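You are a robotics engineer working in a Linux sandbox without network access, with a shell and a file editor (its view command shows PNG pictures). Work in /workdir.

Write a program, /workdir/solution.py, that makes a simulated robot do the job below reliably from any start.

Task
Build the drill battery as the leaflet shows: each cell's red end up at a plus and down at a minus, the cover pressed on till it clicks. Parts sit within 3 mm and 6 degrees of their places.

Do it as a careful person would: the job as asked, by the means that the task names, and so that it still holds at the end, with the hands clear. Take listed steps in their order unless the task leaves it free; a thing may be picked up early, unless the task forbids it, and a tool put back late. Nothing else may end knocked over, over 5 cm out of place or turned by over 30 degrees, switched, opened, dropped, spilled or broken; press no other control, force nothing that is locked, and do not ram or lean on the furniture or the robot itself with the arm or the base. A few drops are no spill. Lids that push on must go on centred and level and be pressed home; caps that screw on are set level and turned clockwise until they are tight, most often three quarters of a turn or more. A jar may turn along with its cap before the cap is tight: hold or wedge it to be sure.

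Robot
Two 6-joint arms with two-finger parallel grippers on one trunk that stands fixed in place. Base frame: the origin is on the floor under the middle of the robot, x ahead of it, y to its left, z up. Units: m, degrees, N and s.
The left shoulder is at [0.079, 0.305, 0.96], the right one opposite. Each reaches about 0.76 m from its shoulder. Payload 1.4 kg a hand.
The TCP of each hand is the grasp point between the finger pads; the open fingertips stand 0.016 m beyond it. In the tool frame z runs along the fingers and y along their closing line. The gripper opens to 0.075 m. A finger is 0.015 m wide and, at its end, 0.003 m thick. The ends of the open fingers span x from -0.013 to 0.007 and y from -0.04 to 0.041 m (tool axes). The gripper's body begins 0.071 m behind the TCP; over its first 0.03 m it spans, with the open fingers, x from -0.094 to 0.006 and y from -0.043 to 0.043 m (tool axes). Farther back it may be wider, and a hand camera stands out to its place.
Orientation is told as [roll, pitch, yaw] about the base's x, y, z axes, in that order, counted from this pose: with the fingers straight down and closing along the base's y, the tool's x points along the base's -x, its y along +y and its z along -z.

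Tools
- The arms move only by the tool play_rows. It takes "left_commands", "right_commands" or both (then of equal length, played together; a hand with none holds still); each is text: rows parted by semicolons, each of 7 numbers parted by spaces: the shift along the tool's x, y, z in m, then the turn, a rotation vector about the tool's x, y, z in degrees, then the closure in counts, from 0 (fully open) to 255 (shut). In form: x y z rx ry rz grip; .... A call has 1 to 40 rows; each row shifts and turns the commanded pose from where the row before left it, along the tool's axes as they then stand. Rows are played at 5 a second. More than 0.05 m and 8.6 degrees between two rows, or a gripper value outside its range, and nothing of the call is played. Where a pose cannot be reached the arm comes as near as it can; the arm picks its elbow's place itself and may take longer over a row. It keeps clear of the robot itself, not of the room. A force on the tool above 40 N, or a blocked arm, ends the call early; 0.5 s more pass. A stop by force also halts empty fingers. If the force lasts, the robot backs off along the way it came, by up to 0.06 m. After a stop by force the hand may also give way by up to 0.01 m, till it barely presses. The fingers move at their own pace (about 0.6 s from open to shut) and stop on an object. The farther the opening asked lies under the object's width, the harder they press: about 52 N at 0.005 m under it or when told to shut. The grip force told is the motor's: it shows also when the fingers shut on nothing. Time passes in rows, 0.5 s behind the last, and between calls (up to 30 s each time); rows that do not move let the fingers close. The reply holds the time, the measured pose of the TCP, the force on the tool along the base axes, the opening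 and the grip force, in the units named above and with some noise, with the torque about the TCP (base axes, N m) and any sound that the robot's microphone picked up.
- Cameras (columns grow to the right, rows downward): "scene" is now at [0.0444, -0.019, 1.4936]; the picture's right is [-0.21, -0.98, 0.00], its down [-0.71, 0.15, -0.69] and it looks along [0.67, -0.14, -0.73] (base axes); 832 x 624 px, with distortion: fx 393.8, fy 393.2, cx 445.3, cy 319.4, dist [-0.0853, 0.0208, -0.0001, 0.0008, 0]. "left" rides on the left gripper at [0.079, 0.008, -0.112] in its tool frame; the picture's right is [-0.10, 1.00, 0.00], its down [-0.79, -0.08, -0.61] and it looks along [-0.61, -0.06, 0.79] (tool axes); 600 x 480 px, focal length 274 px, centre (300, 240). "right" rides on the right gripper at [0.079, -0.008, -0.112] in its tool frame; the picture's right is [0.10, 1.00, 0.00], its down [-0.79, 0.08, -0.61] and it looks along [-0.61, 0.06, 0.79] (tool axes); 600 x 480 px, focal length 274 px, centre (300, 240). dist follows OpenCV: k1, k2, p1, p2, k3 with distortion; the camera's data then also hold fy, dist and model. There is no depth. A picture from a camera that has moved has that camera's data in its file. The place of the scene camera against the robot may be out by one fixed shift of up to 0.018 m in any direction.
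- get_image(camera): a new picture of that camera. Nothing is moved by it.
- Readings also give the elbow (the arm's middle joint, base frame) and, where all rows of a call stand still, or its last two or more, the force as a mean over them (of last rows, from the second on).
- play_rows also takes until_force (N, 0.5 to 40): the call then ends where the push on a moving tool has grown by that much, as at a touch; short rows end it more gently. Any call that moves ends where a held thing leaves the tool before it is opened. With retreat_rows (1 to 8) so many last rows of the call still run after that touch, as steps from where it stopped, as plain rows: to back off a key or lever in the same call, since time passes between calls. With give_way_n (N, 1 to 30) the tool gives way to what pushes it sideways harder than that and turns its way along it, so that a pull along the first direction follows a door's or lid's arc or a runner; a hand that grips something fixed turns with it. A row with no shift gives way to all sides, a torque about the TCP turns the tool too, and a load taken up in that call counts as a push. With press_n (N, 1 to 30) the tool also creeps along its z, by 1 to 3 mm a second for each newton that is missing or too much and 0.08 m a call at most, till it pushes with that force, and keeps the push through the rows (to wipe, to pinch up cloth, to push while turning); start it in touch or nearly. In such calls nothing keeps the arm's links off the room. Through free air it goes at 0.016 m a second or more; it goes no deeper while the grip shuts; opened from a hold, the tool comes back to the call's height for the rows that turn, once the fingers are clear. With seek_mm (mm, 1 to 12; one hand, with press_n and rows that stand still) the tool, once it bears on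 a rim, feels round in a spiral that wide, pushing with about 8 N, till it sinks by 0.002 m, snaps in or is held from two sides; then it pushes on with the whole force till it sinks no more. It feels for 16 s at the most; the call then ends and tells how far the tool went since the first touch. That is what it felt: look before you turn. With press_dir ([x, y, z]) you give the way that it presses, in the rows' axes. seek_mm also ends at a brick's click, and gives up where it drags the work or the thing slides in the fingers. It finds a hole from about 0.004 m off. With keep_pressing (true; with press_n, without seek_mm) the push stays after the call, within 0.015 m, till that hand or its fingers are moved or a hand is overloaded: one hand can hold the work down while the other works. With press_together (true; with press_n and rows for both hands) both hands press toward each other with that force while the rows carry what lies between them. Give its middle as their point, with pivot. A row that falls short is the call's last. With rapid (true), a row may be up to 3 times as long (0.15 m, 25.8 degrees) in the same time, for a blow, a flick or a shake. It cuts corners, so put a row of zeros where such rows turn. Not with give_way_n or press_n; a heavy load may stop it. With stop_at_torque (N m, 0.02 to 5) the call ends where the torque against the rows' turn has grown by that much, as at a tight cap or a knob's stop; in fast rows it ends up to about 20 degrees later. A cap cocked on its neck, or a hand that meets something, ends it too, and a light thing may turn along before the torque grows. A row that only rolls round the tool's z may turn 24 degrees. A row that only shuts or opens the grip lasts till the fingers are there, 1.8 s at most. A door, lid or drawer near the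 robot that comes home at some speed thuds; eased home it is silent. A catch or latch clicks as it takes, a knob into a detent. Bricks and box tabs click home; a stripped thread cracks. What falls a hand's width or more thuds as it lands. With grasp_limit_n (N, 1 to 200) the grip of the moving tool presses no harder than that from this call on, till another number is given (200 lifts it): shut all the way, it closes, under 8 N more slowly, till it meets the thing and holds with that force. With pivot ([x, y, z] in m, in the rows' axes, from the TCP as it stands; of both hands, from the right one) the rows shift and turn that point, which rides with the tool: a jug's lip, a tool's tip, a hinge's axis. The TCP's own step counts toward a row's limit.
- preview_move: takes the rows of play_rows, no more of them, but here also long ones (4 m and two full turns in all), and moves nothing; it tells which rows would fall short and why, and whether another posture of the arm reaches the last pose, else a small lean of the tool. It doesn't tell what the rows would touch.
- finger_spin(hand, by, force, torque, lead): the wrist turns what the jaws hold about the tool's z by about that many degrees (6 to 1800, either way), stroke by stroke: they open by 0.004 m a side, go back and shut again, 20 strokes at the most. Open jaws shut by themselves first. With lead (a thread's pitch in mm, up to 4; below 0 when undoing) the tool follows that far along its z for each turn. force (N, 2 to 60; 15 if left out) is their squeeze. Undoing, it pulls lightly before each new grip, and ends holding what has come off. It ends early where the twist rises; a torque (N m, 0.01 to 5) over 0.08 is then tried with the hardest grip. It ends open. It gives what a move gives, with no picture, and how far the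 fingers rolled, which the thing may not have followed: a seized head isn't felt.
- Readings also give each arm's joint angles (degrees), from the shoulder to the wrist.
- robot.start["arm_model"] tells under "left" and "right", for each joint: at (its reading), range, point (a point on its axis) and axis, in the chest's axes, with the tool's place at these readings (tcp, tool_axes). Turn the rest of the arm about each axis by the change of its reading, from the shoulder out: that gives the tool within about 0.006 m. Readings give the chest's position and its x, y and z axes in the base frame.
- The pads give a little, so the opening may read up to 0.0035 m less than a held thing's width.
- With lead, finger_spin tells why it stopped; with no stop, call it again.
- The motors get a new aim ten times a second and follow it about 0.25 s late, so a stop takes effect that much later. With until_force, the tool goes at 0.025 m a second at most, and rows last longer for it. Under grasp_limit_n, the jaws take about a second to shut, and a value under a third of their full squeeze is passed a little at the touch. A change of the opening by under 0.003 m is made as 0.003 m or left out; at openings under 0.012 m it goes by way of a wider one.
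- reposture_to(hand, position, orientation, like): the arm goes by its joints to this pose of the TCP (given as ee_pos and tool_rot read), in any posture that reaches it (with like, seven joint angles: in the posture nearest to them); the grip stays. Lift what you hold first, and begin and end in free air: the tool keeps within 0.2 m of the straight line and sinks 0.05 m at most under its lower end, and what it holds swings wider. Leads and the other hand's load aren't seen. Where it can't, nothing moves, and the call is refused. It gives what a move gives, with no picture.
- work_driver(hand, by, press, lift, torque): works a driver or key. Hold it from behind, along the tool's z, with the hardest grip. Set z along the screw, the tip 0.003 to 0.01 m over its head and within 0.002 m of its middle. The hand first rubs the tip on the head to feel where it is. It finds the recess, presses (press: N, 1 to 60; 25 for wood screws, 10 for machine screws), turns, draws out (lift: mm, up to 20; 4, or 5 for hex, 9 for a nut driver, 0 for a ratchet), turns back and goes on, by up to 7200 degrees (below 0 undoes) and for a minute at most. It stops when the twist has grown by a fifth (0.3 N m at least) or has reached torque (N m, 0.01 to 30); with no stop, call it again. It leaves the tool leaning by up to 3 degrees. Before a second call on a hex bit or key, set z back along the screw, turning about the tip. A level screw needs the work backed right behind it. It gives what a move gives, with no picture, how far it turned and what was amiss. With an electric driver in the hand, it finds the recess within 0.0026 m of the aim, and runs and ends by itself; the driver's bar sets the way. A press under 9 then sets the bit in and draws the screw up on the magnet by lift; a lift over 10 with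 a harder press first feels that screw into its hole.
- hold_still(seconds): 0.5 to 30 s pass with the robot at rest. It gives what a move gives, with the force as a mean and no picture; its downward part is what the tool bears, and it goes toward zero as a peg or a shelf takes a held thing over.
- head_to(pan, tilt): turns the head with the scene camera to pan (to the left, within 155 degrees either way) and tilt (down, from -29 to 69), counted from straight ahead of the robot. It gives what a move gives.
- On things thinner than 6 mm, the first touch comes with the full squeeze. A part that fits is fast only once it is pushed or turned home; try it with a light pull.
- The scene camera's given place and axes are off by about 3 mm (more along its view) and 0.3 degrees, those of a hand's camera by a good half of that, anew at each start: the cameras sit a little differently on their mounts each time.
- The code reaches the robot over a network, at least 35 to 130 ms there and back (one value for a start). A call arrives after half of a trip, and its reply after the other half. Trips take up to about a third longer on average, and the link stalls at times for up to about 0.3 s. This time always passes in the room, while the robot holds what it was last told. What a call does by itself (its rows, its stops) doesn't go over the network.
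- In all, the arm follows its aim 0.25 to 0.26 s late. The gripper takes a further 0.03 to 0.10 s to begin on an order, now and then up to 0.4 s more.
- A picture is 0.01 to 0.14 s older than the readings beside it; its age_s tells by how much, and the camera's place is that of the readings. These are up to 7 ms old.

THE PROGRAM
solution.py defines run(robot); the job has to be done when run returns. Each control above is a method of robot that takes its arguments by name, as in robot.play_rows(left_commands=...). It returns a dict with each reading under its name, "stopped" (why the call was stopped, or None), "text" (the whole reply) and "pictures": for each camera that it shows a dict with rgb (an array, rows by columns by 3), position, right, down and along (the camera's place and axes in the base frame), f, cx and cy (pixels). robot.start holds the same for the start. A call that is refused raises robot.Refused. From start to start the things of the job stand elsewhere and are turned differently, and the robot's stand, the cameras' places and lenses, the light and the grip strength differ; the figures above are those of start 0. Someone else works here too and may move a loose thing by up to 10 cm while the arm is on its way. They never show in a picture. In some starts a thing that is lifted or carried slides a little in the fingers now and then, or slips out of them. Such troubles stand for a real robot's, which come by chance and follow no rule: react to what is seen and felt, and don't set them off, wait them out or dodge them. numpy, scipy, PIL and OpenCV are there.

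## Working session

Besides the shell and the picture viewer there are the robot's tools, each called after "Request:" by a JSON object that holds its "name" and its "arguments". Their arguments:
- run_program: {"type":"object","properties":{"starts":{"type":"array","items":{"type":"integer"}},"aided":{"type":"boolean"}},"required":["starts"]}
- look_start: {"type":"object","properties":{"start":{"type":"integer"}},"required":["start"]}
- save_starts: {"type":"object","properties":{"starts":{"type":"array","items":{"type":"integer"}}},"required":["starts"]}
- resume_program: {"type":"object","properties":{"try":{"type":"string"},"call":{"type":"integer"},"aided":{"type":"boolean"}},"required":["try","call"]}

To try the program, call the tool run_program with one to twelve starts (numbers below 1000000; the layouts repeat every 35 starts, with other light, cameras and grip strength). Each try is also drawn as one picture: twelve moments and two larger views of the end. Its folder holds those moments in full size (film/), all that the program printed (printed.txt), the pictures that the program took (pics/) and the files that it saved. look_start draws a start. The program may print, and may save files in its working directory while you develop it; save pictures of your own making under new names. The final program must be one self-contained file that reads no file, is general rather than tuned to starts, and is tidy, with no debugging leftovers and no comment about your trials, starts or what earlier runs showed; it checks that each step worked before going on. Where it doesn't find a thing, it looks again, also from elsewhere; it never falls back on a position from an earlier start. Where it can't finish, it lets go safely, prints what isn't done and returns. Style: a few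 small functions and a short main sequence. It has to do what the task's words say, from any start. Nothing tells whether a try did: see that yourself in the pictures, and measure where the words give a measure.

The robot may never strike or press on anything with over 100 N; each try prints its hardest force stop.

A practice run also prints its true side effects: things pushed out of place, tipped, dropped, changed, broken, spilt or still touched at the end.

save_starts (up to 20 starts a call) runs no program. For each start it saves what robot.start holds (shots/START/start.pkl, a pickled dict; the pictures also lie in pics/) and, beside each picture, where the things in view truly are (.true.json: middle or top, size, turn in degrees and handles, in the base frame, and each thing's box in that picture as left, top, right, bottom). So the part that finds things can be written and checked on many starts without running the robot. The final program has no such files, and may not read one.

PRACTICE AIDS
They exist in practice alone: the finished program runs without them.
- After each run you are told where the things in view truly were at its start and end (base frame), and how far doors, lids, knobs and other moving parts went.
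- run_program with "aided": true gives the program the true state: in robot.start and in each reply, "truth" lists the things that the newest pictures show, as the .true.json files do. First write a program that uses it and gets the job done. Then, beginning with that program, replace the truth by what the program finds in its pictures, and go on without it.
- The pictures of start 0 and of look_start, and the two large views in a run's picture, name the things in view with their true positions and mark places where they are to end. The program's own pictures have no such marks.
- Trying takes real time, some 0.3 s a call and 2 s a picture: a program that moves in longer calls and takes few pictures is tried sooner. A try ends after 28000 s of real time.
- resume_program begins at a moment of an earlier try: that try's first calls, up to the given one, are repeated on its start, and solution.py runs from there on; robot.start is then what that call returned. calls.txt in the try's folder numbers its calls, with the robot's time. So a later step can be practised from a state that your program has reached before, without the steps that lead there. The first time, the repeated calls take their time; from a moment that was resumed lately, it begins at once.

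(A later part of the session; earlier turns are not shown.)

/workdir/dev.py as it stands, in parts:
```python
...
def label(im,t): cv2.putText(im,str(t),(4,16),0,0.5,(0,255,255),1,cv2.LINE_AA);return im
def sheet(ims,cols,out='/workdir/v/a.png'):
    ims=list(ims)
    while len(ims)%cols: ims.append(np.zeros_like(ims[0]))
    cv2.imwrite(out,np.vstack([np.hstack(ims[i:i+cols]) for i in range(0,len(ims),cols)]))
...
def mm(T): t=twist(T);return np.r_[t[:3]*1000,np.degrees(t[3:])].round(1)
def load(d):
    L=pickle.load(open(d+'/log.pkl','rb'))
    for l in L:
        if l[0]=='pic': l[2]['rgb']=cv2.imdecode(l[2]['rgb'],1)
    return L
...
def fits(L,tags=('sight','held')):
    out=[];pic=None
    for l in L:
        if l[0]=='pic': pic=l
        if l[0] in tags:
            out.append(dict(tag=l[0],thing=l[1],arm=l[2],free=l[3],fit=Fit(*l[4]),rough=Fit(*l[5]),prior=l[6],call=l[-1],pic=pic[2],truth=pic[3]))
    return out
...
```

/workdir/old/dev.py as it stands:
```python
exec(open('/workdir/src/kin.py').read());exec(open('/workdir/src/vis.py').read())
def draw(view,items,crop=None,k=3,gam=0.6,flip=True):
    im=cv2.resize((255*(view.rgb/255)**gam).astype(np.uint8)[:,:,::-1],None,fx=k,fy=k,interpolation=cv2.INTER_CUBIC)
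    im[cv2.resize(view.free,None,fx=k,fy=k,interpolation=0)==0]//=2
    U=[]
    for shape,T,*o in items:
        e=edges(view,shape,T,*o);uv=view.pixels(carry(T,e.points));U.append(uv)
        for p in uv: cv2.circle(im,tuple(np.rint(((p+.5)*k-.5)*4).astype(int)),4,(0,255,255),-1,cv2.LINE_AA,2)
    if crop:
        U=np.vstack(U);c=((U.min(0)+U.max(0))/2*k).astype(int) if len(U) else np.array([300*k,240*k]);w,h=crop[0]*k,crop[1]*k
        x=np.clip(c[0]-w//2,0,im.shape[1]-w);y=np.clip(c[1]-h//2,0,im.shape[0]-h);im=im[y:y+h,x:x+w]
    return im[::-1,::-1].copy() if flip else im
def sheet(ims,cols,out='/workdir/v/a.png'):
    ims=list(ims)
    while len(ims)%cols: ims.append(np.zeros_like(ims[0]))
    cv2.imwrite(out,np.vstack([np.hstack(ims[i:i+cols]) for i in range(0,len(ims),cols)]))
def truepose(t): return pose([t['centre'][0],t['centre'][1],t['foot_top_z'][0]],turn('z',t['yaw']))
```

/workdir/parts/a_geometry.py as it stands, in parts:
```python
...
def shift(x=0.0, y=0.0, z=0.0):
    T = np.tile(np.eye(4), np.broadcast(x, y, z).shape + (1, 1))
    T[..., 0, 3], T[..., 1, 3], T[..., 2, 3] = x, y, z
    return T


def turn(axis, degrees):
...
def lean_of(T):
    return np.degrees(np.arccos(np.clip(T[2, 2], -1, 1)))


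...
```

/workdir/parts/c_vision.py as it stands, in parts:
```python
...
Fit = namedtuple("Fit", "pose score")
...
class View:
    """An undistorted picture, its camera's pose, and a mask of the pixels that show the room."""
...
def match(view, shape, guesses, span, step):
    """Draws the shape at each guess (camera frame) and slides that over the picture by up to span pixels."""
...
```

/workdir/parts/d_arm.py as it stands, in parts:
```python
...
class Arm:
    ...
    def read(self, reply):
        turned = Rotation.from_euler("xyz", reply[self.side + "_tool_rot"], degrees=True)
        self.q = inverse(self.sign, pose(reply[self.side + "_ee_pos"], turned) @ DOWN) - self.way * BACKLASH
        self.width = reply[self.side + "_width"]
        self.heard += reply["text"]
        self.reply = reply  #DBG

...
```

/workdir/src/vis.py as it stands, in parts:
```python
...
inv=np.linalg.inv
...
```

View /workdir/runs/026_start75/film.png

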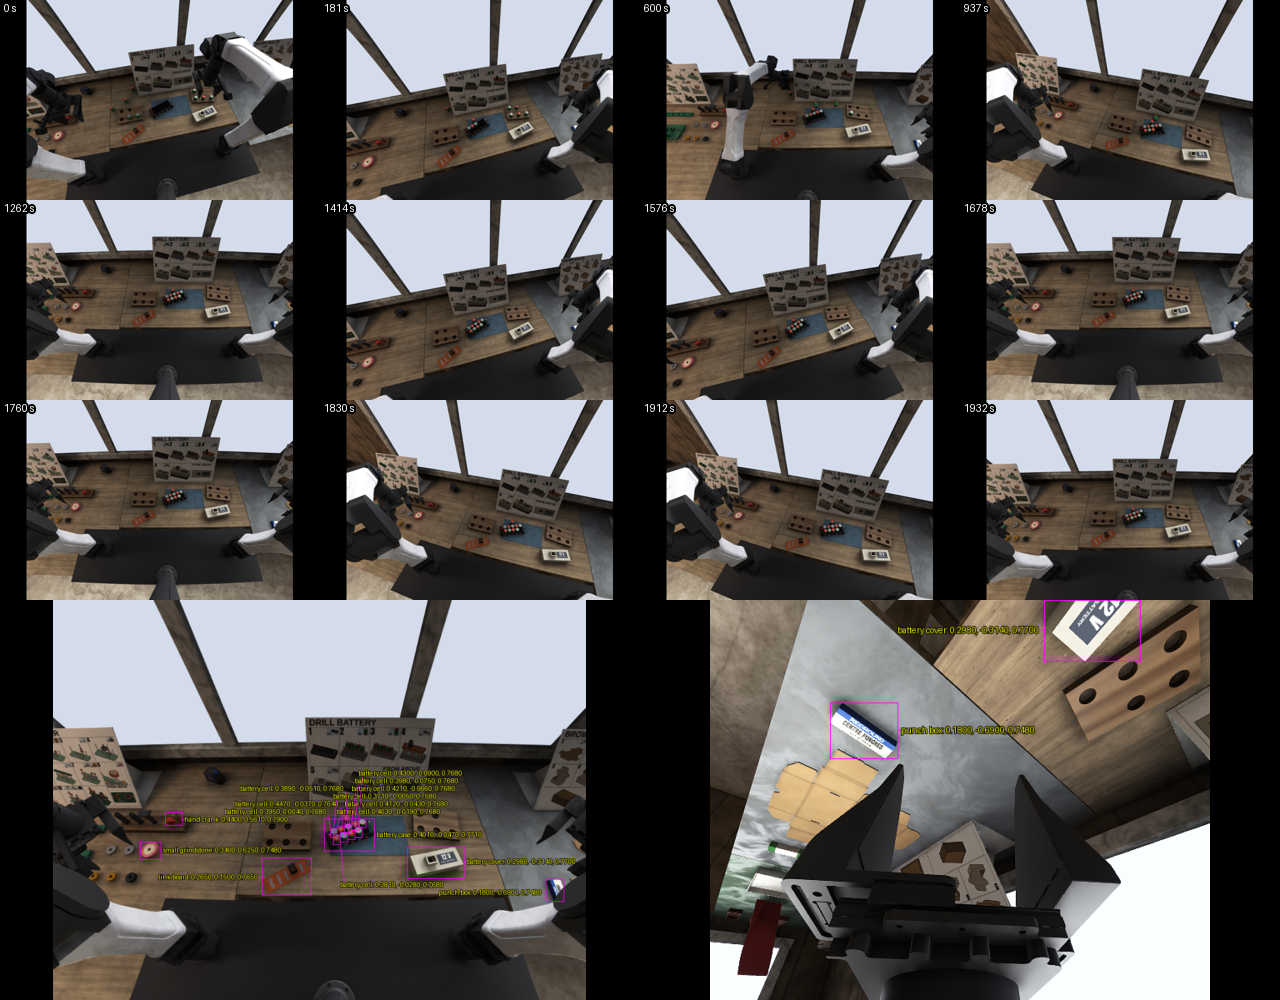

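```bash
cd /workdir && cat t27.py; awk -F'[][ ]' '$2>=470 && $2<=530' runs/026_start75/notes.txt | cut -c1-170 | grep -v survey; echo; awk -F'[][ ]' '($2>=40 && $2<=46) || ($2>=345 && $2<=376)' runs/026_start84/notes.txt | cut -c1-230
```

```text
from dev import *
ims=[]
for a in sys.argv[1:]:
    if a.startswith('runs'): L=load(a);continue
    c,*xy=a.split(',');l=[l for l in L if l[0]=='pic' and l[-1]==int(c)][0];v=View(l[2])
    im=(255*(v.rgb/255)**0.7).astype(np.uint8)[:,:,::-1]
    if l[1]=='scene':
        u,w=v.pixels(carry(inv(v.pose),[(int(xy[0])/1e3,int(xy[1])/1e3,0.76)]))[0].astype(int)
        im=cv2.resize(im[w-40:w+40,u-53:u+53],(426,320),interpolation=cv2.INTER_CUBIC)
    else: im=cv2.resize(im[80:400,87:513][::-1,::-1],(426,320))
    ims.append(label(im.copy(),a))
sheet(ims,3)
[471 1117] rough 0.85
[471 1117] sight case 0.58 [-0.2 -0.1 -0.  -0.   0.1  0.1]
[471 1117] inspect d down [0.84 0.32 0.48 0.1 ]
[471 1117] travel right arch 0 gap 0.040 [37. 34. 84. 53. 91.  4.]
[473 1121] rough 0.84
[473 1121] sight case 0.51 [-0.4 -0.7 -0.1  0.  -0.5  0.1]
[473 1121] rough 0.72
[473 1121] sight case 0.48 [-0.   0.  -0.1 -0.   0.   0. ]
[473 1121] inspect end up [-0.15 -0.15 -0.27  0.73]
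[473 1121] travel right arch 0 gap 0.063 [-50.  -5. 103.  72.  90.   0.]
[475 1131] travel left arch 0 gap 0.072 [ 35.  11. 118.  52.  91.   6.]
[477 1137] rough 0.89
[477 1137] sight  board 0.65 [-0.1  0.1  0.  -0.1  0.1 -0. ]
[477 1137] travel left arch 0 gap 0.073 [-50.  -5. 103.  72.  90.   0.]
[479 1144] travel right arch 0 gap 0.061 [-10.   5. 124.  51.  90.  33.]
[481 1148] rough 0.76
[481 1148] sight cover 0.87 [ 0.7 -0.4 -0.1 -0.1 -0.2  0.1]
[481 1148] SETBACK no cell with its red end up is found
[483 1150] travel right arch 0 gap 0.066 [-50.  -5. 103.  72.  90.   0.]
[486 1155] chart case 0.77 [402.8 -37.1 743.    0.    0.  -69.8]
[486 1155] chart link board 0.89 [266.6 161.1 740.    0.    0.  120.9]
[486 1155] chart cover 0.79 [ 301.9 -306.4  740.     0.     0.   -77.5]
[488 1166] chart case 0.77 [402.4 -37.8 743.    0.    0.  -69.6]
[488 1166] chart link board 0.87 [265.9 160.1 740.    0.    0.  120.4]
[488 1166] chart cover 0.78 [ 301.8 -306.7  740.     0.     0.   -77.7]
[490 1177] chart case 0.78 [402.2 -37.  743.    0.    0.  -69.5]
[490 1177] chart link board 0.86 [267.2 160.5 740.    0.    0.  120.6]
[490 1177] chart cover 0.79 [ 301.7 -305.7  740.     0.     0.   -78. ]
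[492 1188] chart case 0.79 [402.9 -38.1 743.    0.    0.  -69.8]
[492 1188] chart link board 0.88 [266.9 161.7 740.    0.    0.  120.6]
[492 1188] chart cover 0.79 [ 301.9 -306.3  740.     0.     0.   -77.7]
[493 1198] travel right arch 0 gap 0.063 [37. 33. 85. 52. 91.  4.]
[495 1205] rough 0.84
[495 1205] sight case 0.52 [-1.3  1.3 -0.   0.  -0.2  0.9]
[495 1205] rough 0.73
[495 1205] sight case 0.48 [-0.   0.  -0.1 -0.  -0.  -0. ]
[495 1205] inspect end up [-0.15 -0.14 -0.21  0.79]
[495 1205] travel right arch 0 gap 0.062 [-50.  -5. 103.  72.  90.   0.]
[497 1215] travel left arch 0 gap 0.072 [ 35.  11. 118.  52.  91.   5.]
[499 1221] rough 0.87
[499 1221] sight  board 0.65 [-0.3  1.2 -0.1 -0.5 -0.2 -0.9]
[499 1221] travel left arch 0 gap 0.073 [-50.  -5. 103.  72.  90.   0.]
[501 1228] travel right arch 0 gap 0.059 [  4.   5. 124.  51.  90. -44.]
[503 1233] rough 0.74
[503 1233] sight cover 0.82 [ 2.  -1.2 -0.  -0.5 -0.3 -0.4]
[503 1233] SETBACK no cell with its red end up is found
[505 1235] travel right arch 0 gap 0.060 [-50.  -5. 103.  72.  90.   0.]
[508 1241] chart case 0.78 [402.7 -37.5 743.    0.    0.  -69.8]
[508 1241] chart link board 0.88 [266.5 160.5 740.    0.    0.  120.8]
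[508 1241] chart cover 0.79 [ 302.3 -307.1  740.     0.     0.   -77.5]
[510 1252] chart case 0.79 [402.9 -37.6 743.    0.    0.  -69.6]
[510 1252] chart link board 0.88 [266.3 160.6 740.    0.    0.  120.4]
[510 1252] chart cover 0.78 [ 302.3 -306.4  740.     0.     0.   -77.8]
[512 1262] chart case 0.78 [402.2 -37.2 743.    0.    0.  -69.5]
[512 1262] chart link board 0.86 [267.4 162.2 740.    0.    0.  120.6]
[512 1262] chart cover 0.79 [ 300.2 -305.4  740.     0.     0.   -78. ]
[514 1272] chart case 0.77 [402.1 -38.8 743.    0.    0.  -69.6]
[514 1272] chart link board 0.89 [266.4 161.1 740.    0.    0.  120.6]
[514 1272] chart cover 0.79 [ 301.2 -305.7  740.     0.     0.   -77.6]
[515 1281] travel right arch 0 gap 0.063 [37. 33. 85. 52. 91.  4.]
[517 1288] rough 0.85
[517 1288] sight case 0.52 [-1.4  1.9  0.2  0.1 -0.1  0.8]
[517 1288] rough 0.73
[517 1288] sight case 0.48 [-0.   0.  -0.1 -0.  -0.  -0. ]
[517 1288] inspect end up [-0.17 -0.16 -0.24  0.76]
[517 1288] travel right arch 0 gap 0.063 [-50.  -5. 103.  72.  90.   0.]
[519 1299] travel left arch 0 gap 0.072 [ 35.  11. 118.  52.  91.   6.]
[521 1306] rough 0.89
[521 1306] sight  board 0.65 [-0.3  0.2 -0.2 -0.5 -0.1 -0.9]
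[521 1306] travel left arch 0 gap 0.073 [-50.  -5. 103.  72.  90.   0.]
[523 1313] travel right arch 0 gap 0.063 [-13.  -1. 130.  51.  90.  74.]
[525 1317] rough 0.76
[525 1317] sight cover 0.81 [ 2.3 -0.9  0.  -0.4 -0.9 -0.5]
[525 1317] SETBACK no cell with its red end up is found
[527 1319] travel right arch 0 gap 0.064 [-50.  -5. 103.  72.  90.   0.]
[530 1324] chart case 0.78 [402.8 -37.4 743.    0.    0.  -69.8]
[530 1324] chart link board 0.88 [266.7 160.7 740.    0.    0.  120.8]
[530 1324] chart cover 0.8 [ 302.4 -306.8  740.     0.     0.   -77.5]

[41 110] held d down 0.46 [-0.2  0.9  1.7 -0.2  0.1  0. ]
[41 110] travel left arch 0 gap 0.019 [54. 54. 54. 51. 87. -5.]
[43 116] swung 0.56 against 0.47
[43 116] held d down 0.56 [-0.6 -0.1 -1.1 -0.3  5.7  0. ]
[43 116] wide 0.29642448239663743 0.6828397615038033 [-62.3  13.9   0.8  -0.1  -0.6  -5.8]
[43 116] rough 0.68
[43 116] sight case 0.18 [-64.6  14.4   1.7   0.5   2.6  -5.4]
[43 116] SETBACK the case is not where it was
[45 120] travel left arch 0 gap 0.026 [-50.  -5. 103.  72.  90.   0.]
[345 872] edge 0.043 OK [-1.9  1.6 33.9  0.1 -0.3 -0.1] [0.8, 0.9, 4.8]
[346 872] held d down 0.42 [ 0.1  0.1  0.   0.1 -0.2 -0. ]
[346 872] sight case 0.55 [-0.7 -0.7  0.2 -0.   0.   0. ]
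[346 872] aim [-2.7  2.9  3.   0.8  0.1 -0.1]
[348 874] held d down 0.46 [ 0.1  0.2 -0.1  0.1 -0.2 -0. ]
[348 874] sight case 0.53 [-0.8  0.3  0.4 -0.   0.   0.1]
[348 874] aim [ 0.4 -0.2  1.8  0.2 -0.6  0.1]
[350 878] edge 0.0258 OK [-1.1  1.2 15.6  0.4 -0.5  0.2] [0.5, -1.3, 3.3]
[353 881] rough 0.86
[353 881] sight case 0.54 [ 0.3  0.2 -0.3 -0.3 -0.2 -0. ]
[353 881] inspect d down [0.87 0.33 0.54 0.04]
[353 881] == take cell with its red end up left cost 3.0 0.022 tilt 50 [647.4  78.5 742.   -0.   -0.  -45. ] [ 352.4 -162.9  762.5   -0.1   -0.5  -44.2]
[353 881] travel right arch 0 gap 0.041 [-50.  -5. 103.  72.  90.   0.]
[355 889] travel left arch 0 gap 0.010 [ 20.  63.  50.  23.  71. -19.]
[357 896] free 0.04 against 0.01, lean 65
[357 896] sight end up 0.01 [ -8.9  -6.  -12.    0.   -0.   -0. ]
[357 896] SETBACK the cell with its red end up is not where it was
[359 901] travel left arch 0 gap 0.019 [-50.  -5. 103.  72.  90.   0.]
[362 909] chart case 0.81 [ 360.1 -160.7  743.     0.     0.   -88.6]
[362 909] chart link board 0.87 [ 278.9 -159.   740.     0.     0.   -75. ]
[362 909] chart cover 0.66 [ 268.2 -359.6  740.    -0.    -0.   -92.9]
[362 909] survey 0 [('case', [360.0, -161.0]), (' board', [279.0, -159.0]), ('cover', [268.0, -360.0]), ('eaflet', [526.0, -210.0]), ('mat', [402.0, -128.0]), (' block', [391.0, -420.0]), (' block', [401.0, 120.0]), ('end up', [64
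[362 909] == take cell with its red end up left cost 3.1 0.022 tilt 50 [646.5  81.1 742.    0.    0.  -30. ] [ 347.7 -161.   762.8    0.     0.   -43.6]
[363 922] travel left arch 0 gap 0.032 [22. 60. 58. 16. 84. -7.]
[365 929] free 0.04 against 0.01, lean 72
[365 929] sight end up 0.01 [ 0.1  1.4  0.3 -0.   0.   0. ]
[365 929] SETBACK the cell with its red end up is not where it was
[367 934] travel left arch 0 gap 0.044 [-50.  -5. 103.  72.  90.   0.]
[370 942] chart case 0.31 [ 403.  -495.1  743.     0.     0.    49.7]
[370 942] chart link board 0.86 [ 280.8 -164.6  740.     0.     0.   -75.3]
[370 942] chart cover 0.71 [ 270.8 -367.7  740.    -0.    -0.   -93. ]
[370 942] survey 1 [(' board', [281.0, -165.0]), ('cover', [271.0, -368.0]), ('eaflet', [531.0, -221.0]), ('mat', [403.0, -133.0]), (' block', [393.0, -425.0]), (' block', [402.0, 115.0]), ('end up', [648.0, 76.0]), ('d down', [33
[372 954] chart case 0.81 [ 362.7 -163.3  743.     0.     0.   -88.4]
[372 954] chart link board 0.88 [ 280.1 -163.3  740.     0.     0.   -75.1]
[372 954] chart cover 0.75 [ 269.7 -368.7  740.    -0.    -0.   -93.1]
[372 954] survey 0 [('case', [363.0, -163.0]), (' board', [280.0, -163.0]), ('cover', [270.0, -369.0]), ('eaflet', [534.0, -219.0]), ('mat', [404.0, -132.0]), (' block', [394.0, -424.0]), (' block', [402.0, 116.0]), ('end up', [64
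[372 954] == take cell with its red end up left cost 2.9 0.022 tilt 50 [646.4  78.2 742.    0.    0.    0. ] [ 350.3 -163.6  762.8    0.     0.   -43.4]
[373 968] travel left arch 0 gap 0.015 [ 28.  64.  49.  24. 111.  17.]
[375 975] free 0.06 against 0.01, lean 94
[375 975] sight end up 0.01 [-0.   0.7 -0.1 -0.   0.   0. ]
[375 975] SETBACK the cell with its red end up is not where it was
```

```bash
cd /workdir && cat > t63.py <<'EOF'
from dev import *
L=load('runs/'+sys.argv[1]);calls=list(map(int,sys.argv[2:]))
ims=[]
for l in L:
    if l[0]=='pic' and l[-1] in calls:
        im=(255*(View(l[2]).rgb/255)**0.65).astype(np.uint8)[:,:,::-1]
        im=cv2.resize(im,(600,480))
        ims.append(label((im if l[1]=='scene' else im[::-1,::-1]).copy(),'%s %d'%(l[1],l[-1])))
sheet(ims,3 if len(ims)>4 else 2)
EOF
python - <<'EOF'
exec(open('/workdir/dev.py').read())
L=load('/workdir/runs/026_start75')
print([l[-1] for l in L if l[0]=='pic' and l[1]!='scene' and l[-1]>460])
EOF
```

```text
[463, 466, 471, 473, 477, 481, 495, 499, 503, 517, 521, 525, 539, 543, 547, 561, 565, 569, 583, 587, 591, 605, 609, 613, 627, 631, 635, 649, 653, 657, 671, 675, 679]
```

```bash
cd /workdir && python t63.py 026_start84 357 365 375 383 && cp v/a.png v/b.png && python t63.py 026_start75 473 495 517 539
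```

```text
(no output)
```

View /workdir/v/b.png

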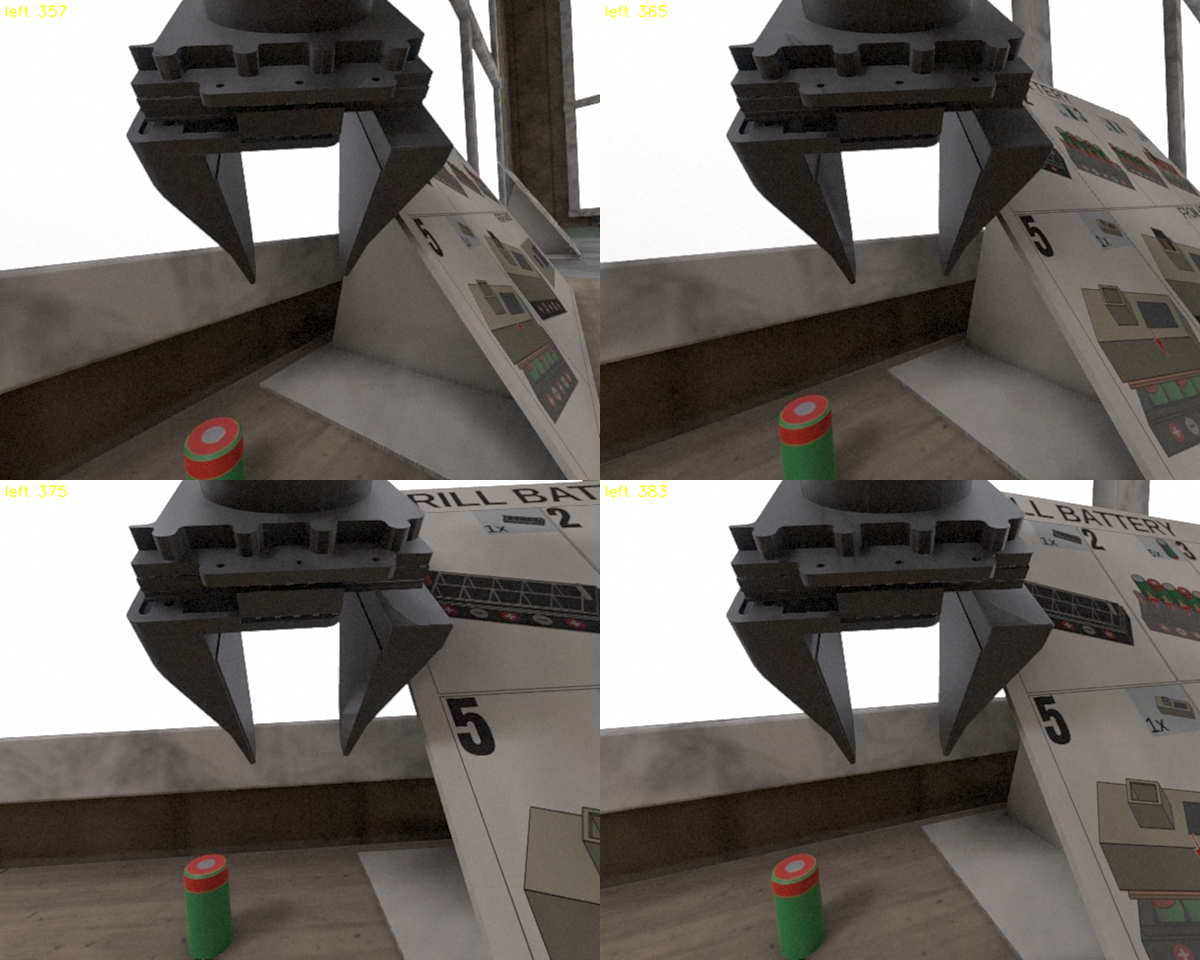

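View /workdir/v/a.png

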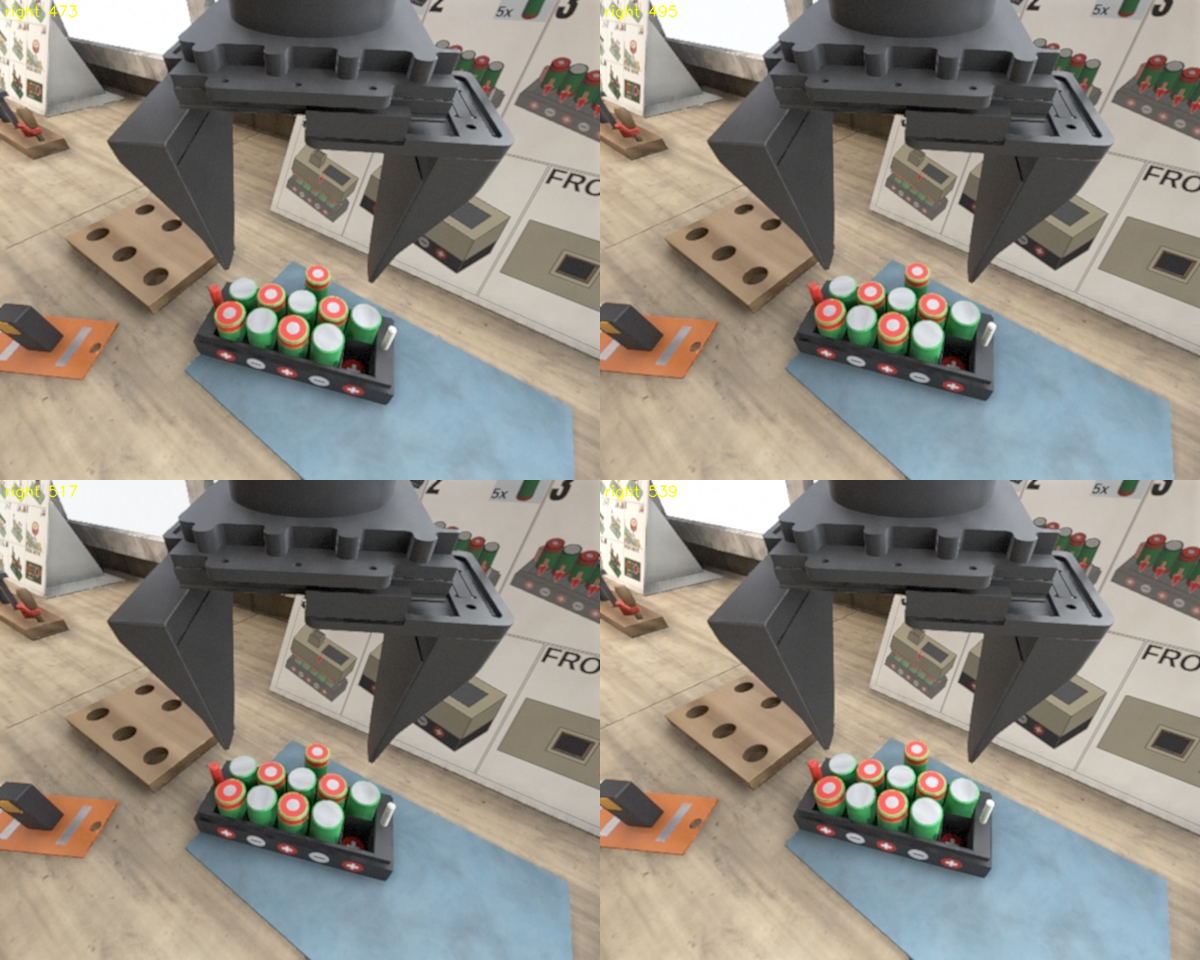

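```bash
cd /workdir && python - <<'EOF'
exec(open('/workdir/dev.py').read())
L=load('/workdir/runs/026_start84');F=fits(L)
for f in F:
    if f['arm']['side']=='left' and f['tag']=='sight' and f['call']<380:
        print(f['call'],f['thing']['kind'][-8:],'%.2f'%f['fit'].score,(f['arm']['errors']*np.repeat([1,1000],6)).round(1),mm(inv(f['prior'])@f['fit'].pose))
EOF
awk -F'[][ ]' '($2<=52)' runs/026_start84/notes.txt | cut -c1-200 | grep -v -E "travel|rough"
```

```text
7 nk board 0.54 [0. 0. 0. 0. 0. 0. 0. 0. 0. 0. 0. 0.] [-37.5  21.4   0.6  -0.3   3.8  -1.3]
9 case 0.38 [0. 0. 0. 0. 0. 0. 0. 0. 0. 0. 0. 0.] [-43.7 -16.4  -0.4  -2.4   2.1  -1. ]
35 end down 0.54 [0. 0. 0. 0. 0. 0. 0. 0. 0. 0. 0. 0.] [ 11.9 -27.2  -2.6   0.    0.   -0. ]
37 end down 0.47 [-0.2 -0.1  0.1  0.9  1.6 -0.3  2.7 16.5  3.4  0.1  0.3 -0.1] [ 4.4 -1.3  0.1  0.   0.  -0. ]
43 case 0.18 [-0.2 -0.1  0.1  0.8  1.6 -0.1  1.8 19.1  3.9  0.1  0.3 -0.1] [-64.6  14.4   1.7   0.5   2.6  -5.4]
53 case 0.61 [-0.2 -0.1  0.1  0.8  1.6 -0.1  1.8 19.1  3.9  0.1  0.3 -0.1] [-69.5  13.7  -1.2  -0.7   5.1  -0.6]
55 case 0.64 [-0.2 -0.1  0.1  0.8  1.6 -0.1  1.8 19.1  3.9  0.1  0.3 -0.1] [ 2.9 -4.2 -3.9 -0.2  0.  -0. ]
57 case 0.65 [-0.3 -0.7  0.1 -0.5  1.1  0.7 -4.9 27.1  0.8  0.2 -0.6 -0.1] [-0.1 -0.3 -0.3 -0.2  0.  -0.1]
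60 case 0.67 [ -0.4  -0.6   0.1  -2.4   0.    1.4 -10.5  36.1  -2.    0.4  -0.6  -0.2] [ 0.4  0.7  0.8 -0.1  0.   0.1]
63 case 0.67 [ -0.4  -0.6   0.1  -2.8  -0.1   1.5 -11.9  37.7  -2.5   0.4  -0.6  -0.2] [ 0.5 -0.3  0.3 -0.  -0.  -0.1]
68 case 0.63 [ -0.4  -0.5   0.1  -3.   -0.2   1.6 -12.5  38.3  -2.7   0.5  -0.6  -0.2] [-0.4 -0.1 -0.6 -0.2 -0.1 -0. ]
240 end down 0.04 [ -0.4  -0.5   0.1  -3.   -0.1   1.5 -12.9  38.5  -2.9   0.5  -0.6  -0.2] [-2.6  3.3 -3.8 -0.  -0.  -0. ]
302 end down 0.55 [ -0.4  -0.5   0.1  -3.   -0.1   1.5 -12.9  38.5  -2.9   0.5  -0.6  -0.2] [   2.8   14.8   47.4 -177.6  -28.2    1.6]
325 end down 0.02 [ -0.4  -0.5   0.1  -3.   -0.1   1.5 -12.9  38.5  -2.9   0.5  -0.6  -0.2] [  1.8 -24.2  13.1   0.    0.   -0. ]
357 d end up 0.01 [ -0.4  -0.5   0.1  -3.   -0.1   1.5 -12.9  38.5  -2.9   0.5  -0.6  -0.2] [ -8.9  -6.  -12.    0.   -0.   -0. ]
365 d end up 0.01 [ -0.4  -0.5   0.1  -3.   -0.1   1.5 -12.9  38.5  -2.9   0.5  -0.6  -0.2] [ 0.1  1.4  0.3 -0.   0.   0. ]
375 d end up 0.01 [ -0.4  -0.5   0.1  -3.   -0.1   1.5 -12.9  38.5  -2.9   0.5  -0.6  -0.2] [-0.   0.7 -0.1 -0.   0.   0. ]
[4 12] chart case 0.77 [ 429.3  -82.8  743.    -0.    -0.  -119.4]
[4 12] chart link board 0.87 [ 278.3 -163.1  740.     0.     0.   -76. ]
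[4 12] chart cover 0.76 [ 270.  -367.3  740.    -0.    -0.   -93.8]
[4 12] survey 0 [('case', [429.0, -83.0]), (' board', [278.0, -163.0]), ('cover', [270.0, -367.0]), ('eaflet', [528.0, -174.0]), ('mat', [401.0, -131.0]), (' block', [394.0, -422.0]), (' block', [401.
[7 30] wide 0.5475792707544668 0.846173055206998 [-36.3  21.7  -0.    0.   -0.   -1.9]
[7 30] sight  board 0.54 [-37.5  21.4   0.6  -0.3   3.8  -1.3]
[9 33] sight case 0.38 [-43.7 -16.4  -0.4  -2.4   2.1  -1. ]
[9 33] errors left [0. 0. 0. 0. 0. 0. 0. 0. 0. 0. 0. 0.]
[13 46] sight cover 0.87 [-14.4  -0.7   1.5   0.   -1.3   1.6]
[15 51] sight case 0.63 [40.6 16.4  4.7  2.5 -1.8  2.6]
[15 51] errors right [ -0.2    0.09  -0.     0.13  -0.89   0.65  -0.54 -16.68  -1.52  -0.07  -0.29   0.02]
[15 51] == take case right cost 0.8 0.005 tilt 10 [ 430.1  -80.2  745.1    0.3    0.  -117.8] [ 362.1 -161.4  743.     0.     0.   -88.7]
[17 59] sight case 0.68 [ 0.5  0.1 -1.5  0.4 -0.1 -0.1]
[19 62] sight case 0.70 [-0.  -1.  -0.1 -0.  -0.   0.1]
[20 65] reach [-0.2  0.1 -1.6 -0.3 -0.2  0.1]
[20 65] grasp [-0.2  0.1 -1.6 -0.3 -0.2  0.1]
[21 66] width 0.0043
[23 68] held case 0.73 [-0.2 -0.9  0.3  0.2  0.1  0.5]
[25 71] held case 0.61 [-0.1  0.  -0.2 -0.3  0.1 -0. ]
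[27 74] set down [ 1.6 -0.3 -2.1  0.1 -0.3  0.2]
[32 84] chart case 0.68 [ 359.  -159.4  743.     0.     0.   -89.6]
[32 84] chart link board 0.88 [ 277.5 -159.4  740.     0.     0.   -75.7]
[32 84] chart cover 0.69 [ 268.7 -360.9  740.    -0.    -0.   -93.5]
[32 84] survey 0 [('case', [359.0, -159.0]), (' board', [278.0, -159.0]), ('cover', [269.0, -361.0]), ('eaflet', [527.0, -174.0]), ('mat', [403.0, -128.0]), (' block', [392.0, -420.0]), (' block', [40
[32 84] == take cell with its red end down left cost 0.4 0.022 tilt 20 [373.4 120.3 742.    0.    0.  -30. ] [ 371.  -109.3  762.8    0.     0.   -59.6]
[35 100] free 0.41 against 0.54, lean 2
[35 100] sight d down 0.54 [ 11.9 -27.2  -2.6   0.    0.   -0. ]
[37 103] free 0.39 against 0.47, lean 3
[37 103] sight d down 0.47 [ 4.4 -1.3  0.1  0.   0.  -0. ]
[38 107] reach [-0.2  0.4 -1.2 -0.   0.  -0.4]
[38 107] grasp [-0.2  0.4 -1.2 -0.   0.  -0.4]
[39 108] width 0.0213
[41 110] held d down 0.46 [-0.2  0.9  1.7 -0.2  0.1  0. ]
[43 116] swung 0.56 against 0.47
[43 116] held d down 0.56 [-0.6 -0.1 -1.1 -0.3  5.7  0. ]
[43 116] wide 0.29642448239663743 0.6828397615038033 [-62.3  13.9   0.8  -0.1  -0.6  -5.8]
[43 116] sight case 0.18 [-64.6  14.4   1.7   0.5   2.6  -5.4]
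[43 116] SETBACK the case is not where it was
[48 129] chart case 0.67 [ 362.5 -164.4  743.     0.     0.   -89.5]
[48 129] chart link board 0.87 [ 279.4 -164.1  740.     0.     0.   -76. ]
[48 129] chart cover 0.65 [ 270.  -365.3  740.    -0.    -0.   -93.5]
[48 129] survey 2 [('case', [363.0, -164.0]), (' board', [279.0, -164.0]), ('cover', [270.0, -365.0]), ('eaflet', [526.0, -179.0]), ('mat', [403.0, -132.0]), (' block', [396.0, -424.0]), (' block', [4
[50 139] chart case 0.69 [ 361.6 -163.5  743.     0.     0.   -89.6]
[50 139] chart link board 0.88 [ 279.2 -163.6  740.     0.     0.   -76. ]
[50 139] chart cover 0.76 [ 270.7 -368.6  740.    -0.    -0.   -93.8]
[50 139] survey 0 [('case', [362.0, -164.0]), (' board', [279.0, -164.0]), ('cover', [271.0, -369.0]), ('eaflet', [532.0, -176.0]), ('mat', [403.0, -132.0]), (' block', [395.0, -424.0]), (' block', [4
```

```bash
cd /workdir && cat > t64.py <<'EOF'
from dev import *
import re
out={}
for d in sorted(glob.glob('runs/02[3-6]_*')+glob.glob('runs/01[5-9]_*')):
    try: L=pickle.load(open(d+'/log.pkl','rb'))
    except Exception as e: continue
    S=[dict(thing=l[1],arm=l[2],fit=Fit(*l[4]),prior=l[6],call=l[-1]) for l in L if l[0]=='sight']
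    ch=[]
    for line in open(d+'/notes.txt'):
        m=re.match(r'\[(\d+) \d+\] chart (.*?) ([\d.]+) \[(.*)\]',line)
        if m and float(m.group(3))>0.6: v=np.array(m.group(4).split(),float);ch.append((int(m.group(1)),m.group(2),shift(*v[:3]/1000)@turn('z',v[5])))
    out[d]=(S,ch)
    print(d,[(s['arm']['side'][0],s['thing']['kind'][-4:],round(1000*norm((inv(s['prior'])@s['fit'].pose)[:2,3])),round(lean_of(inv(s['prior'])@s['fit'].pose),1)) for s in S[:4]])
pickle.dump(out,open('v/sightings.pkl','wb'))
EOF
python t64.py
```

```text
runs/015_start17 [('r', 'over', 3, np.float64(1.3)), ('r', 'case', 4, np.float64(1.0))]
runs/016_start0 [('r', 'over', 11, np.float64(2.0)), ('r', 'case', 5, np.float64(0.9)), ('r', 'case', 1, np.float64(0.5)), ('r', 'case', 1, np.float64(0.2))]
runs/016_start1 [('r', 'over', 7, np.float64(3.0)), ('r', 'case', 3, np.float64(1.5)), ('r', 'case', 1, np.float64(1.2)), ('r', 'case', 1, np.float64(0.7))]
runs/016_start10 [('l', 'oard', 14, np.float64(1.9)), ('l', 'case', 1, np.float64(0.2)), ('l', 'case', 3, np.float64(0.3)), ('l', 'case', 0, np.float64(0.4))]
runs/016_start11 [('r', 'over', 11, np.float64(1.1)), ('r', 'case', 6, np.float64(0.7)), ('r', 'case', 3, np.float64(0.4)), ('r', 'case', 0, np.float64(0.2))]
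runs/016_start13 [('l', 'oard', 12, np.float64(1.3)), ('l', 'case', 0, np.float64(0.5)), ('l', 'case', 3, np.float64(0.8)), ('l', 'case', 1, np.float64(0.6))]
runs/016_start17 [('l', 'oard', 11, np.float64(2.3)), ('l', 'case', 4, np.float64(0.7)), ('l', 'case', 1, np.float64(0.3)), ('l', 'case', 1, np.float64(1.2))]
runs/016_start18 [('r', 'over', 27, np.float64(3.0)), ('r', 'case', 2, np.float64(0.6)), ('r', 'case', 3, np.float64(0.3)), ('r', 'case', 1, np.float64(0.2))]
runs/016_start3 [('r', 'over', 7, np.float64(0.4)), ('r', 'case', 2, np.float64(1.2)), ('r', 'case', 1, np.float64(0.2)), ('r', 'case', 0, np.float64(1.0))]
runs/016_start4 [('r', 'over', 13, np.float64(2.1)), ('r', 'case', 3, np.float64(0.4)), ('r', 'case', 1, np.float64(0.2)), ('r', 'case', 1, np.float64(0.1))]
runs/016_start6 [('r', 'over', 7, np.float64(1.4)), ('r', 'case', 4, np.float64(1.5)), ('r', 'case', 5, np.float64(0.7)), ('r', 'case', 1, np.float64(0.1))]
runs/016_start7 [('l', 'oard', 8, np.float64(1.8)), ('l', 'case', 0, np.float64(0.5)), ('l', 'case', 2, np.float64(0.9)), ('l', 'case', 1, np.float64(0.5))]
runs/016_start9 [('r', 'over', 7, np.float64(0.9)), ('r', 'case', 4, np.float64(0.6)), ('r', 'case', 1, np.float64(0.6)), ('r', 'case', 0, np.float64(0.2))]
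runs/017_start10 []
runs/017_start17 []
runs/017_start18 []
runs/017_start3 []
runs/018_start17 [('l', 'oard', 12, np.float64(2.4)), ('l', 'case', 4, np.float64(0.8)), ('r', 'over', 4, np.float64(1.3)), ('r', 'case', 2, np.float64(1.6))]
runs/018_start3 [('l', 'oard', 84, np.float64(2.2)), ('l', 'case', 20, np.float64(13.0)), ('r', 'over', 7, np.float64(0.4)), ('r', 'case', 5, np.float64(5.2))]Traceback (most recent call last):
  File "/workdir/t64.py", line 9, in <module>
    for line in open(d+'/notes.txt'):
                ~~~~^^^^^^^^^^^^^^^^
FileNotFoundError: [Errno 2] No such file or directory: 'runs/019_start3/notes.txt'
```

```bash
cd /workdir && sed -i "s#glob.glob('runs/02\[3-6\]_\*')+glob.glob('runs/01\[5-9\]_\*')#glob.glob('runs/02[3-6]_*')#; s/round(lean_of(inv(s\['prior'\])@s\['fit'\].pose),1)/float(lean_of(inv(s['prior'])@s['fit'].pose).round(1))/" t64.py && python t64.py
```

```text
runs/023_start1 [('l', 'oard', 15, 2.5), ('l', 'case', 5, 0.7), ('r', 'over', 7, 3.2), ('r', 'case', 2, 2.3)]
runs/023_start11 [('l', 'oard', 4, 1.1), ('l', 'case', 2, 1.2), ('r', 'over', 10, 1.1), ('r', 'case', 6, 0.6)]
runs/023_start13 [('l', 'oard', 13, 1.3), ('l', 'case', 0, 0.9), ('r', 'over', 2, 2.4), ('r', 'case', 2, 0.8)]
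runs/023_start18 [('l', 'oard', 13, 3.5), ('l', 'case', 1, 0.4), ('r', 'over', 27, 2.9), ('r', 'case', 2, 0.9)]
runs/023_start19 [('l', 'oard', 7, 3.7), ('l', 'case', 2, 0.4), ('r', 'over', 6, 2.5), ('r', 'case', 1, 0.5)]
runs/023_start6 [('l', 'oard', 21, 4.3), ('l', 'case', 2, 2.8), ('r', 'over', 8, 1.5), ('r', 'case', 3, 1.1)]
runs/024_start35 [('l', 'oard', 13, 3.2), ('l', 'case', 3, 0.9), ('r', 'over', 10, 2.0), ('r', 'case', 3, 1.0)]
runs/024_start37 [('l', 'oard', 6, 1.9), ('l', 'case', 2, 0.6), ('r', 'over', 2, 1.1), ('r', 'case', 1, 0.9)]
runs/024_start39 [('l', 'oard', 11, 0.4), ('l', 'case', 1, 1.5), ('r', 'over', 16, 2.0), ('r', 'case', 1, 0.7)]
runs/024_start42 [('l', 'oard', 9, 1.8), ('l', 'case', 1, 0.7), ('r', 'over', 7, 3.5), ('r', 'case', 2, 0.8)]
runs/024_start43 [('l', 'oard', 4, 3.7), ('l', 'case', 3, 0.7), ('r', 'over', 5, 1.0), ('r', 'case', 4, 0.8)]
runs/024_start47 [('l', 'oard', 15, 2.2), ('l', 'case', 2, 0.7), ('r', 'over', 13, 0.9), ('r', 'case', 1, 0.8)]
runs/025_start40 [('l', 'oard', 11, 1.0), ('l', 'case', 2, 0.5), ('r', 'over', 3, 0.7), ('r', 'case', 4, 0.6)]
runs/025_start44 [('l', 'oard', 13, 5.0), ('l', 'case', 4, 1.9), ('r', 'over', 6, 0.5), ('r', 'case', 4, 1.2)]
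runs/025_start49 [('l', 'oard', 25, 4.6), ('l', 'case', 3, 1.7), ('r', 'over', 6, 1.5), ('r', 'case', 6, 0.6)]
runs/025_start50 [('l', 'oard', 6, 1.1), ('l', 'case', 3, 1.3), ('r', 'over', 15, 3.1), ('r', 'case', 2, 1.2)]
runs/025_start51 [('l', 'oard', 8, 2.1), ('l', 'case', 3, 1.1), ('r', 'over', 19, 2.1), ('r', 'case', 5, 0.7)]
runs/025_start53 [('l', 'oard', 7, 3.4), ('l', 'case', 4, 0.2), ('r', 'over', 13, 2.7), ('r', 'case', 0, 0.9)]
runs/026_start75 [('l', 'oard', 10, 1.0), ('l', 'case', 2, 0.1), ('r', 'over', 9, 0.5), ('r', 'case', 3, 0.7)]
runs/026_start82 [('l', 'oard', 14, 2.3), ('l', 'case', 3, 0.7), ('r', 'over', 7, 0.9), ('r', 'case', 2, 0.8)]
runs/026_start84 [('l', 'oard', 43, 3.8), ('l', 'case', 47, 3.2), ('r', 'over', 14, 1.3), ('r', 'case', 44, 3.1)]
runs/026_start85 [('l', 'oard', 21, 1.8), ('l', 'case', 3, 0.6), ('r', 'over', 71, 4.0), ('r', 'case', 21, 2.7)]
runs/026_start87 [('l', 'oard', 16, 2.2), ('l', 'case', 2, 0.8), ('r', 'over', 10, 1.4), ('r', 'case', 1, 1.4)]
runs/026_start88 [('l', 'oard', 16, 3.4), ('l', 'case', 2, 0.3), ('r', 'over', 27, 2.9), ('r', 'case', 2, 1.0)]
```

```bash
cd /workdir && cat t26.py; python t26.py 026_start85 0 20 cover case; python t26.py 026_start84 0 20 board case;  awk -F'[][ ]' '($2<=40)' runs/026_start85/notes.txt | cut -c1-200 | grep -v -E "travel|rough"
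```

```text
import pickle,sys
L=pickle.load(open(sys.argv[1]+'/log.pkl','rb'));a,b=map(int,sys.argv[2:4]);names=sys.argv[4].split(',')
prev={}
for l in L:
    if l[0]=='pic' and a<=l[-1]<=b and l[3]:
        s=[(t['name'][-5:],[round(1000*x) for x in t['centre']],t['yaw'],t['tilt']) for t in l[3] if any(n in t['name'] for n in names) and not(t['name'].endswith('cell') and t['tilt'] in(0,180) and t['centre'][2]<0.7685 and 'all' not in names)]
        print(l[-1],l[1],s)
[4 10] chart case 0.79 [404.9  66.  743.    0.    0.  124.1]
[4 10] chart link board 0.84 [251.1 111.2 740.    0.    0.  -86.2]
[4 10] chart cover 0.76 [ 285.2 -126.2  740.     0.     0.   -78.5]
[4 10] survey 0 [('case', [405.0, 66.0]), (' board', [251.0, 111.0]), ('cover', [285.0, -126.0]), ('eaflet', [520.0, 23.0]), ('mat', [405.0, -1.0]), (' block', [410.0, -231.0]), (' block', [400.0, 245
[7 24] sight  board 0.59 [19.5  8.8  1.9  1.8 -0.4 -2.4]
[9 27] sight case 0.69 [-2.6  1.4  0.4 -0.1 -0.6 -1.3]
[9 27] errors left [-0.28  0.17  0.17  1.   -0.93  1.75 -1.1  15.37 -1.34  0.26  0.21 -0.02]
[13 42] wide 0.3668833534337892 0.6917891284279225 [ 65.5 -25.5  -0.5  -0.2   0.5   5. ]
[13 42] sight cover 0.64 [ 66.5 -24.4   0.5   4.   -0.1   3.9]
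[15 47] sight case 0.63 [-18.2  11.3   1.3   2.7  -0.1  -0.4]
[15 47] errors right [  0.31  -0.02  -0.07  -2.3    0.48  -0.79 -10.75  10.54  -3.6    0.02   0.27   0.06]
[15 47] == take case left cost 0.9 0.005 tilt 15 [406.2  64.8 743.    0.4   0.  123.9] [388.2 -32.  743.    0.    0.   47.3]
[19 70] sight case 0.72 [ 1.4  1.6 -1.2 -0.5  0.2 -0.6]
[21 73] sight case 0.76 [-0.2  0.5  0.2 -0.1  0.1  0.1]
[22 76] reach [-0.4  0.2 -0.8  0.   0.2 -0.2]
[22 76] grasp [-0.4  0.2 -0.8  0.   0.2 -0.2]
[23 76] width 0.0039
[25 78] held case 0.75 [ 1.8  0.6  0.6  0.1 -0.3 -1.2]
[27 83] held case 0.68 [ 0.2 -0.1 -0.2  0.1 -0.2  0.2]
[31 88] set down [ 0.4 -0.1  0.7  0.   0.2  0.1]
[36 99] chart case 0.75 [392.1 -27.1 743.    0.    0.   46.5]
[36 99] chart link board 0.87 [251.8 111.4 740.    0.    0.  -87.5]
[36 99] chart cover 0.77 [ 274.3 -180.4  740.     0.     0.   -74.1]
[36 99] survey 0 [('case', [392.0, -27.0]), (' board', [252.0, 111.0]), ('cover', [274.0, -180.0]), ('eaflet', [518.0, 22.0]), ('mat', [406.0, -0.0]), (' block', [413.0, -231.0]), (' block', [401.0, 2
[36 99] == take cell with its red end down right cost 0.3 0.022 tilt 10 [ 383.7 -178.7  742.     0.     0.    30. ] [348.7 -54.8 762.8   0.    0.   76.5]
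[39 112] sight d down 0.77 [-3.6  1.7  1.9 -0.   0.   0. ]Traceback (most recent call last):
  File "/workdir/t26.py", line 2, in <module>
    L=pickle.load(open(sys.argv[1]+'/log.pkl','rb'));a,b=map(int,sys.argv[2:4]);names=sys.argv[4].split(',')
                  ~~~~^^^^^^^^^^^^^^^^^^^^^^^^^^^^^
FileNotFoundError: [Errno 2] No such file or directory: '026_start85/log.pkl'
Traceback (most recent call last):
  File "/workdir/t26.py", line 2, in <module>
    L=pickle.load(open(sys.argv[1]+'/log.pkl','rb'));a,b=map(int,sys.argv[2:4]);names=sys.argv[4].split(',')
                  ~~~~^^^^^^^^^^^^^^^^^^^^^^^^^^^^^
FileNotFoundError: [Errno 2] No such file or directory: '026_start84/log.pkl'
```

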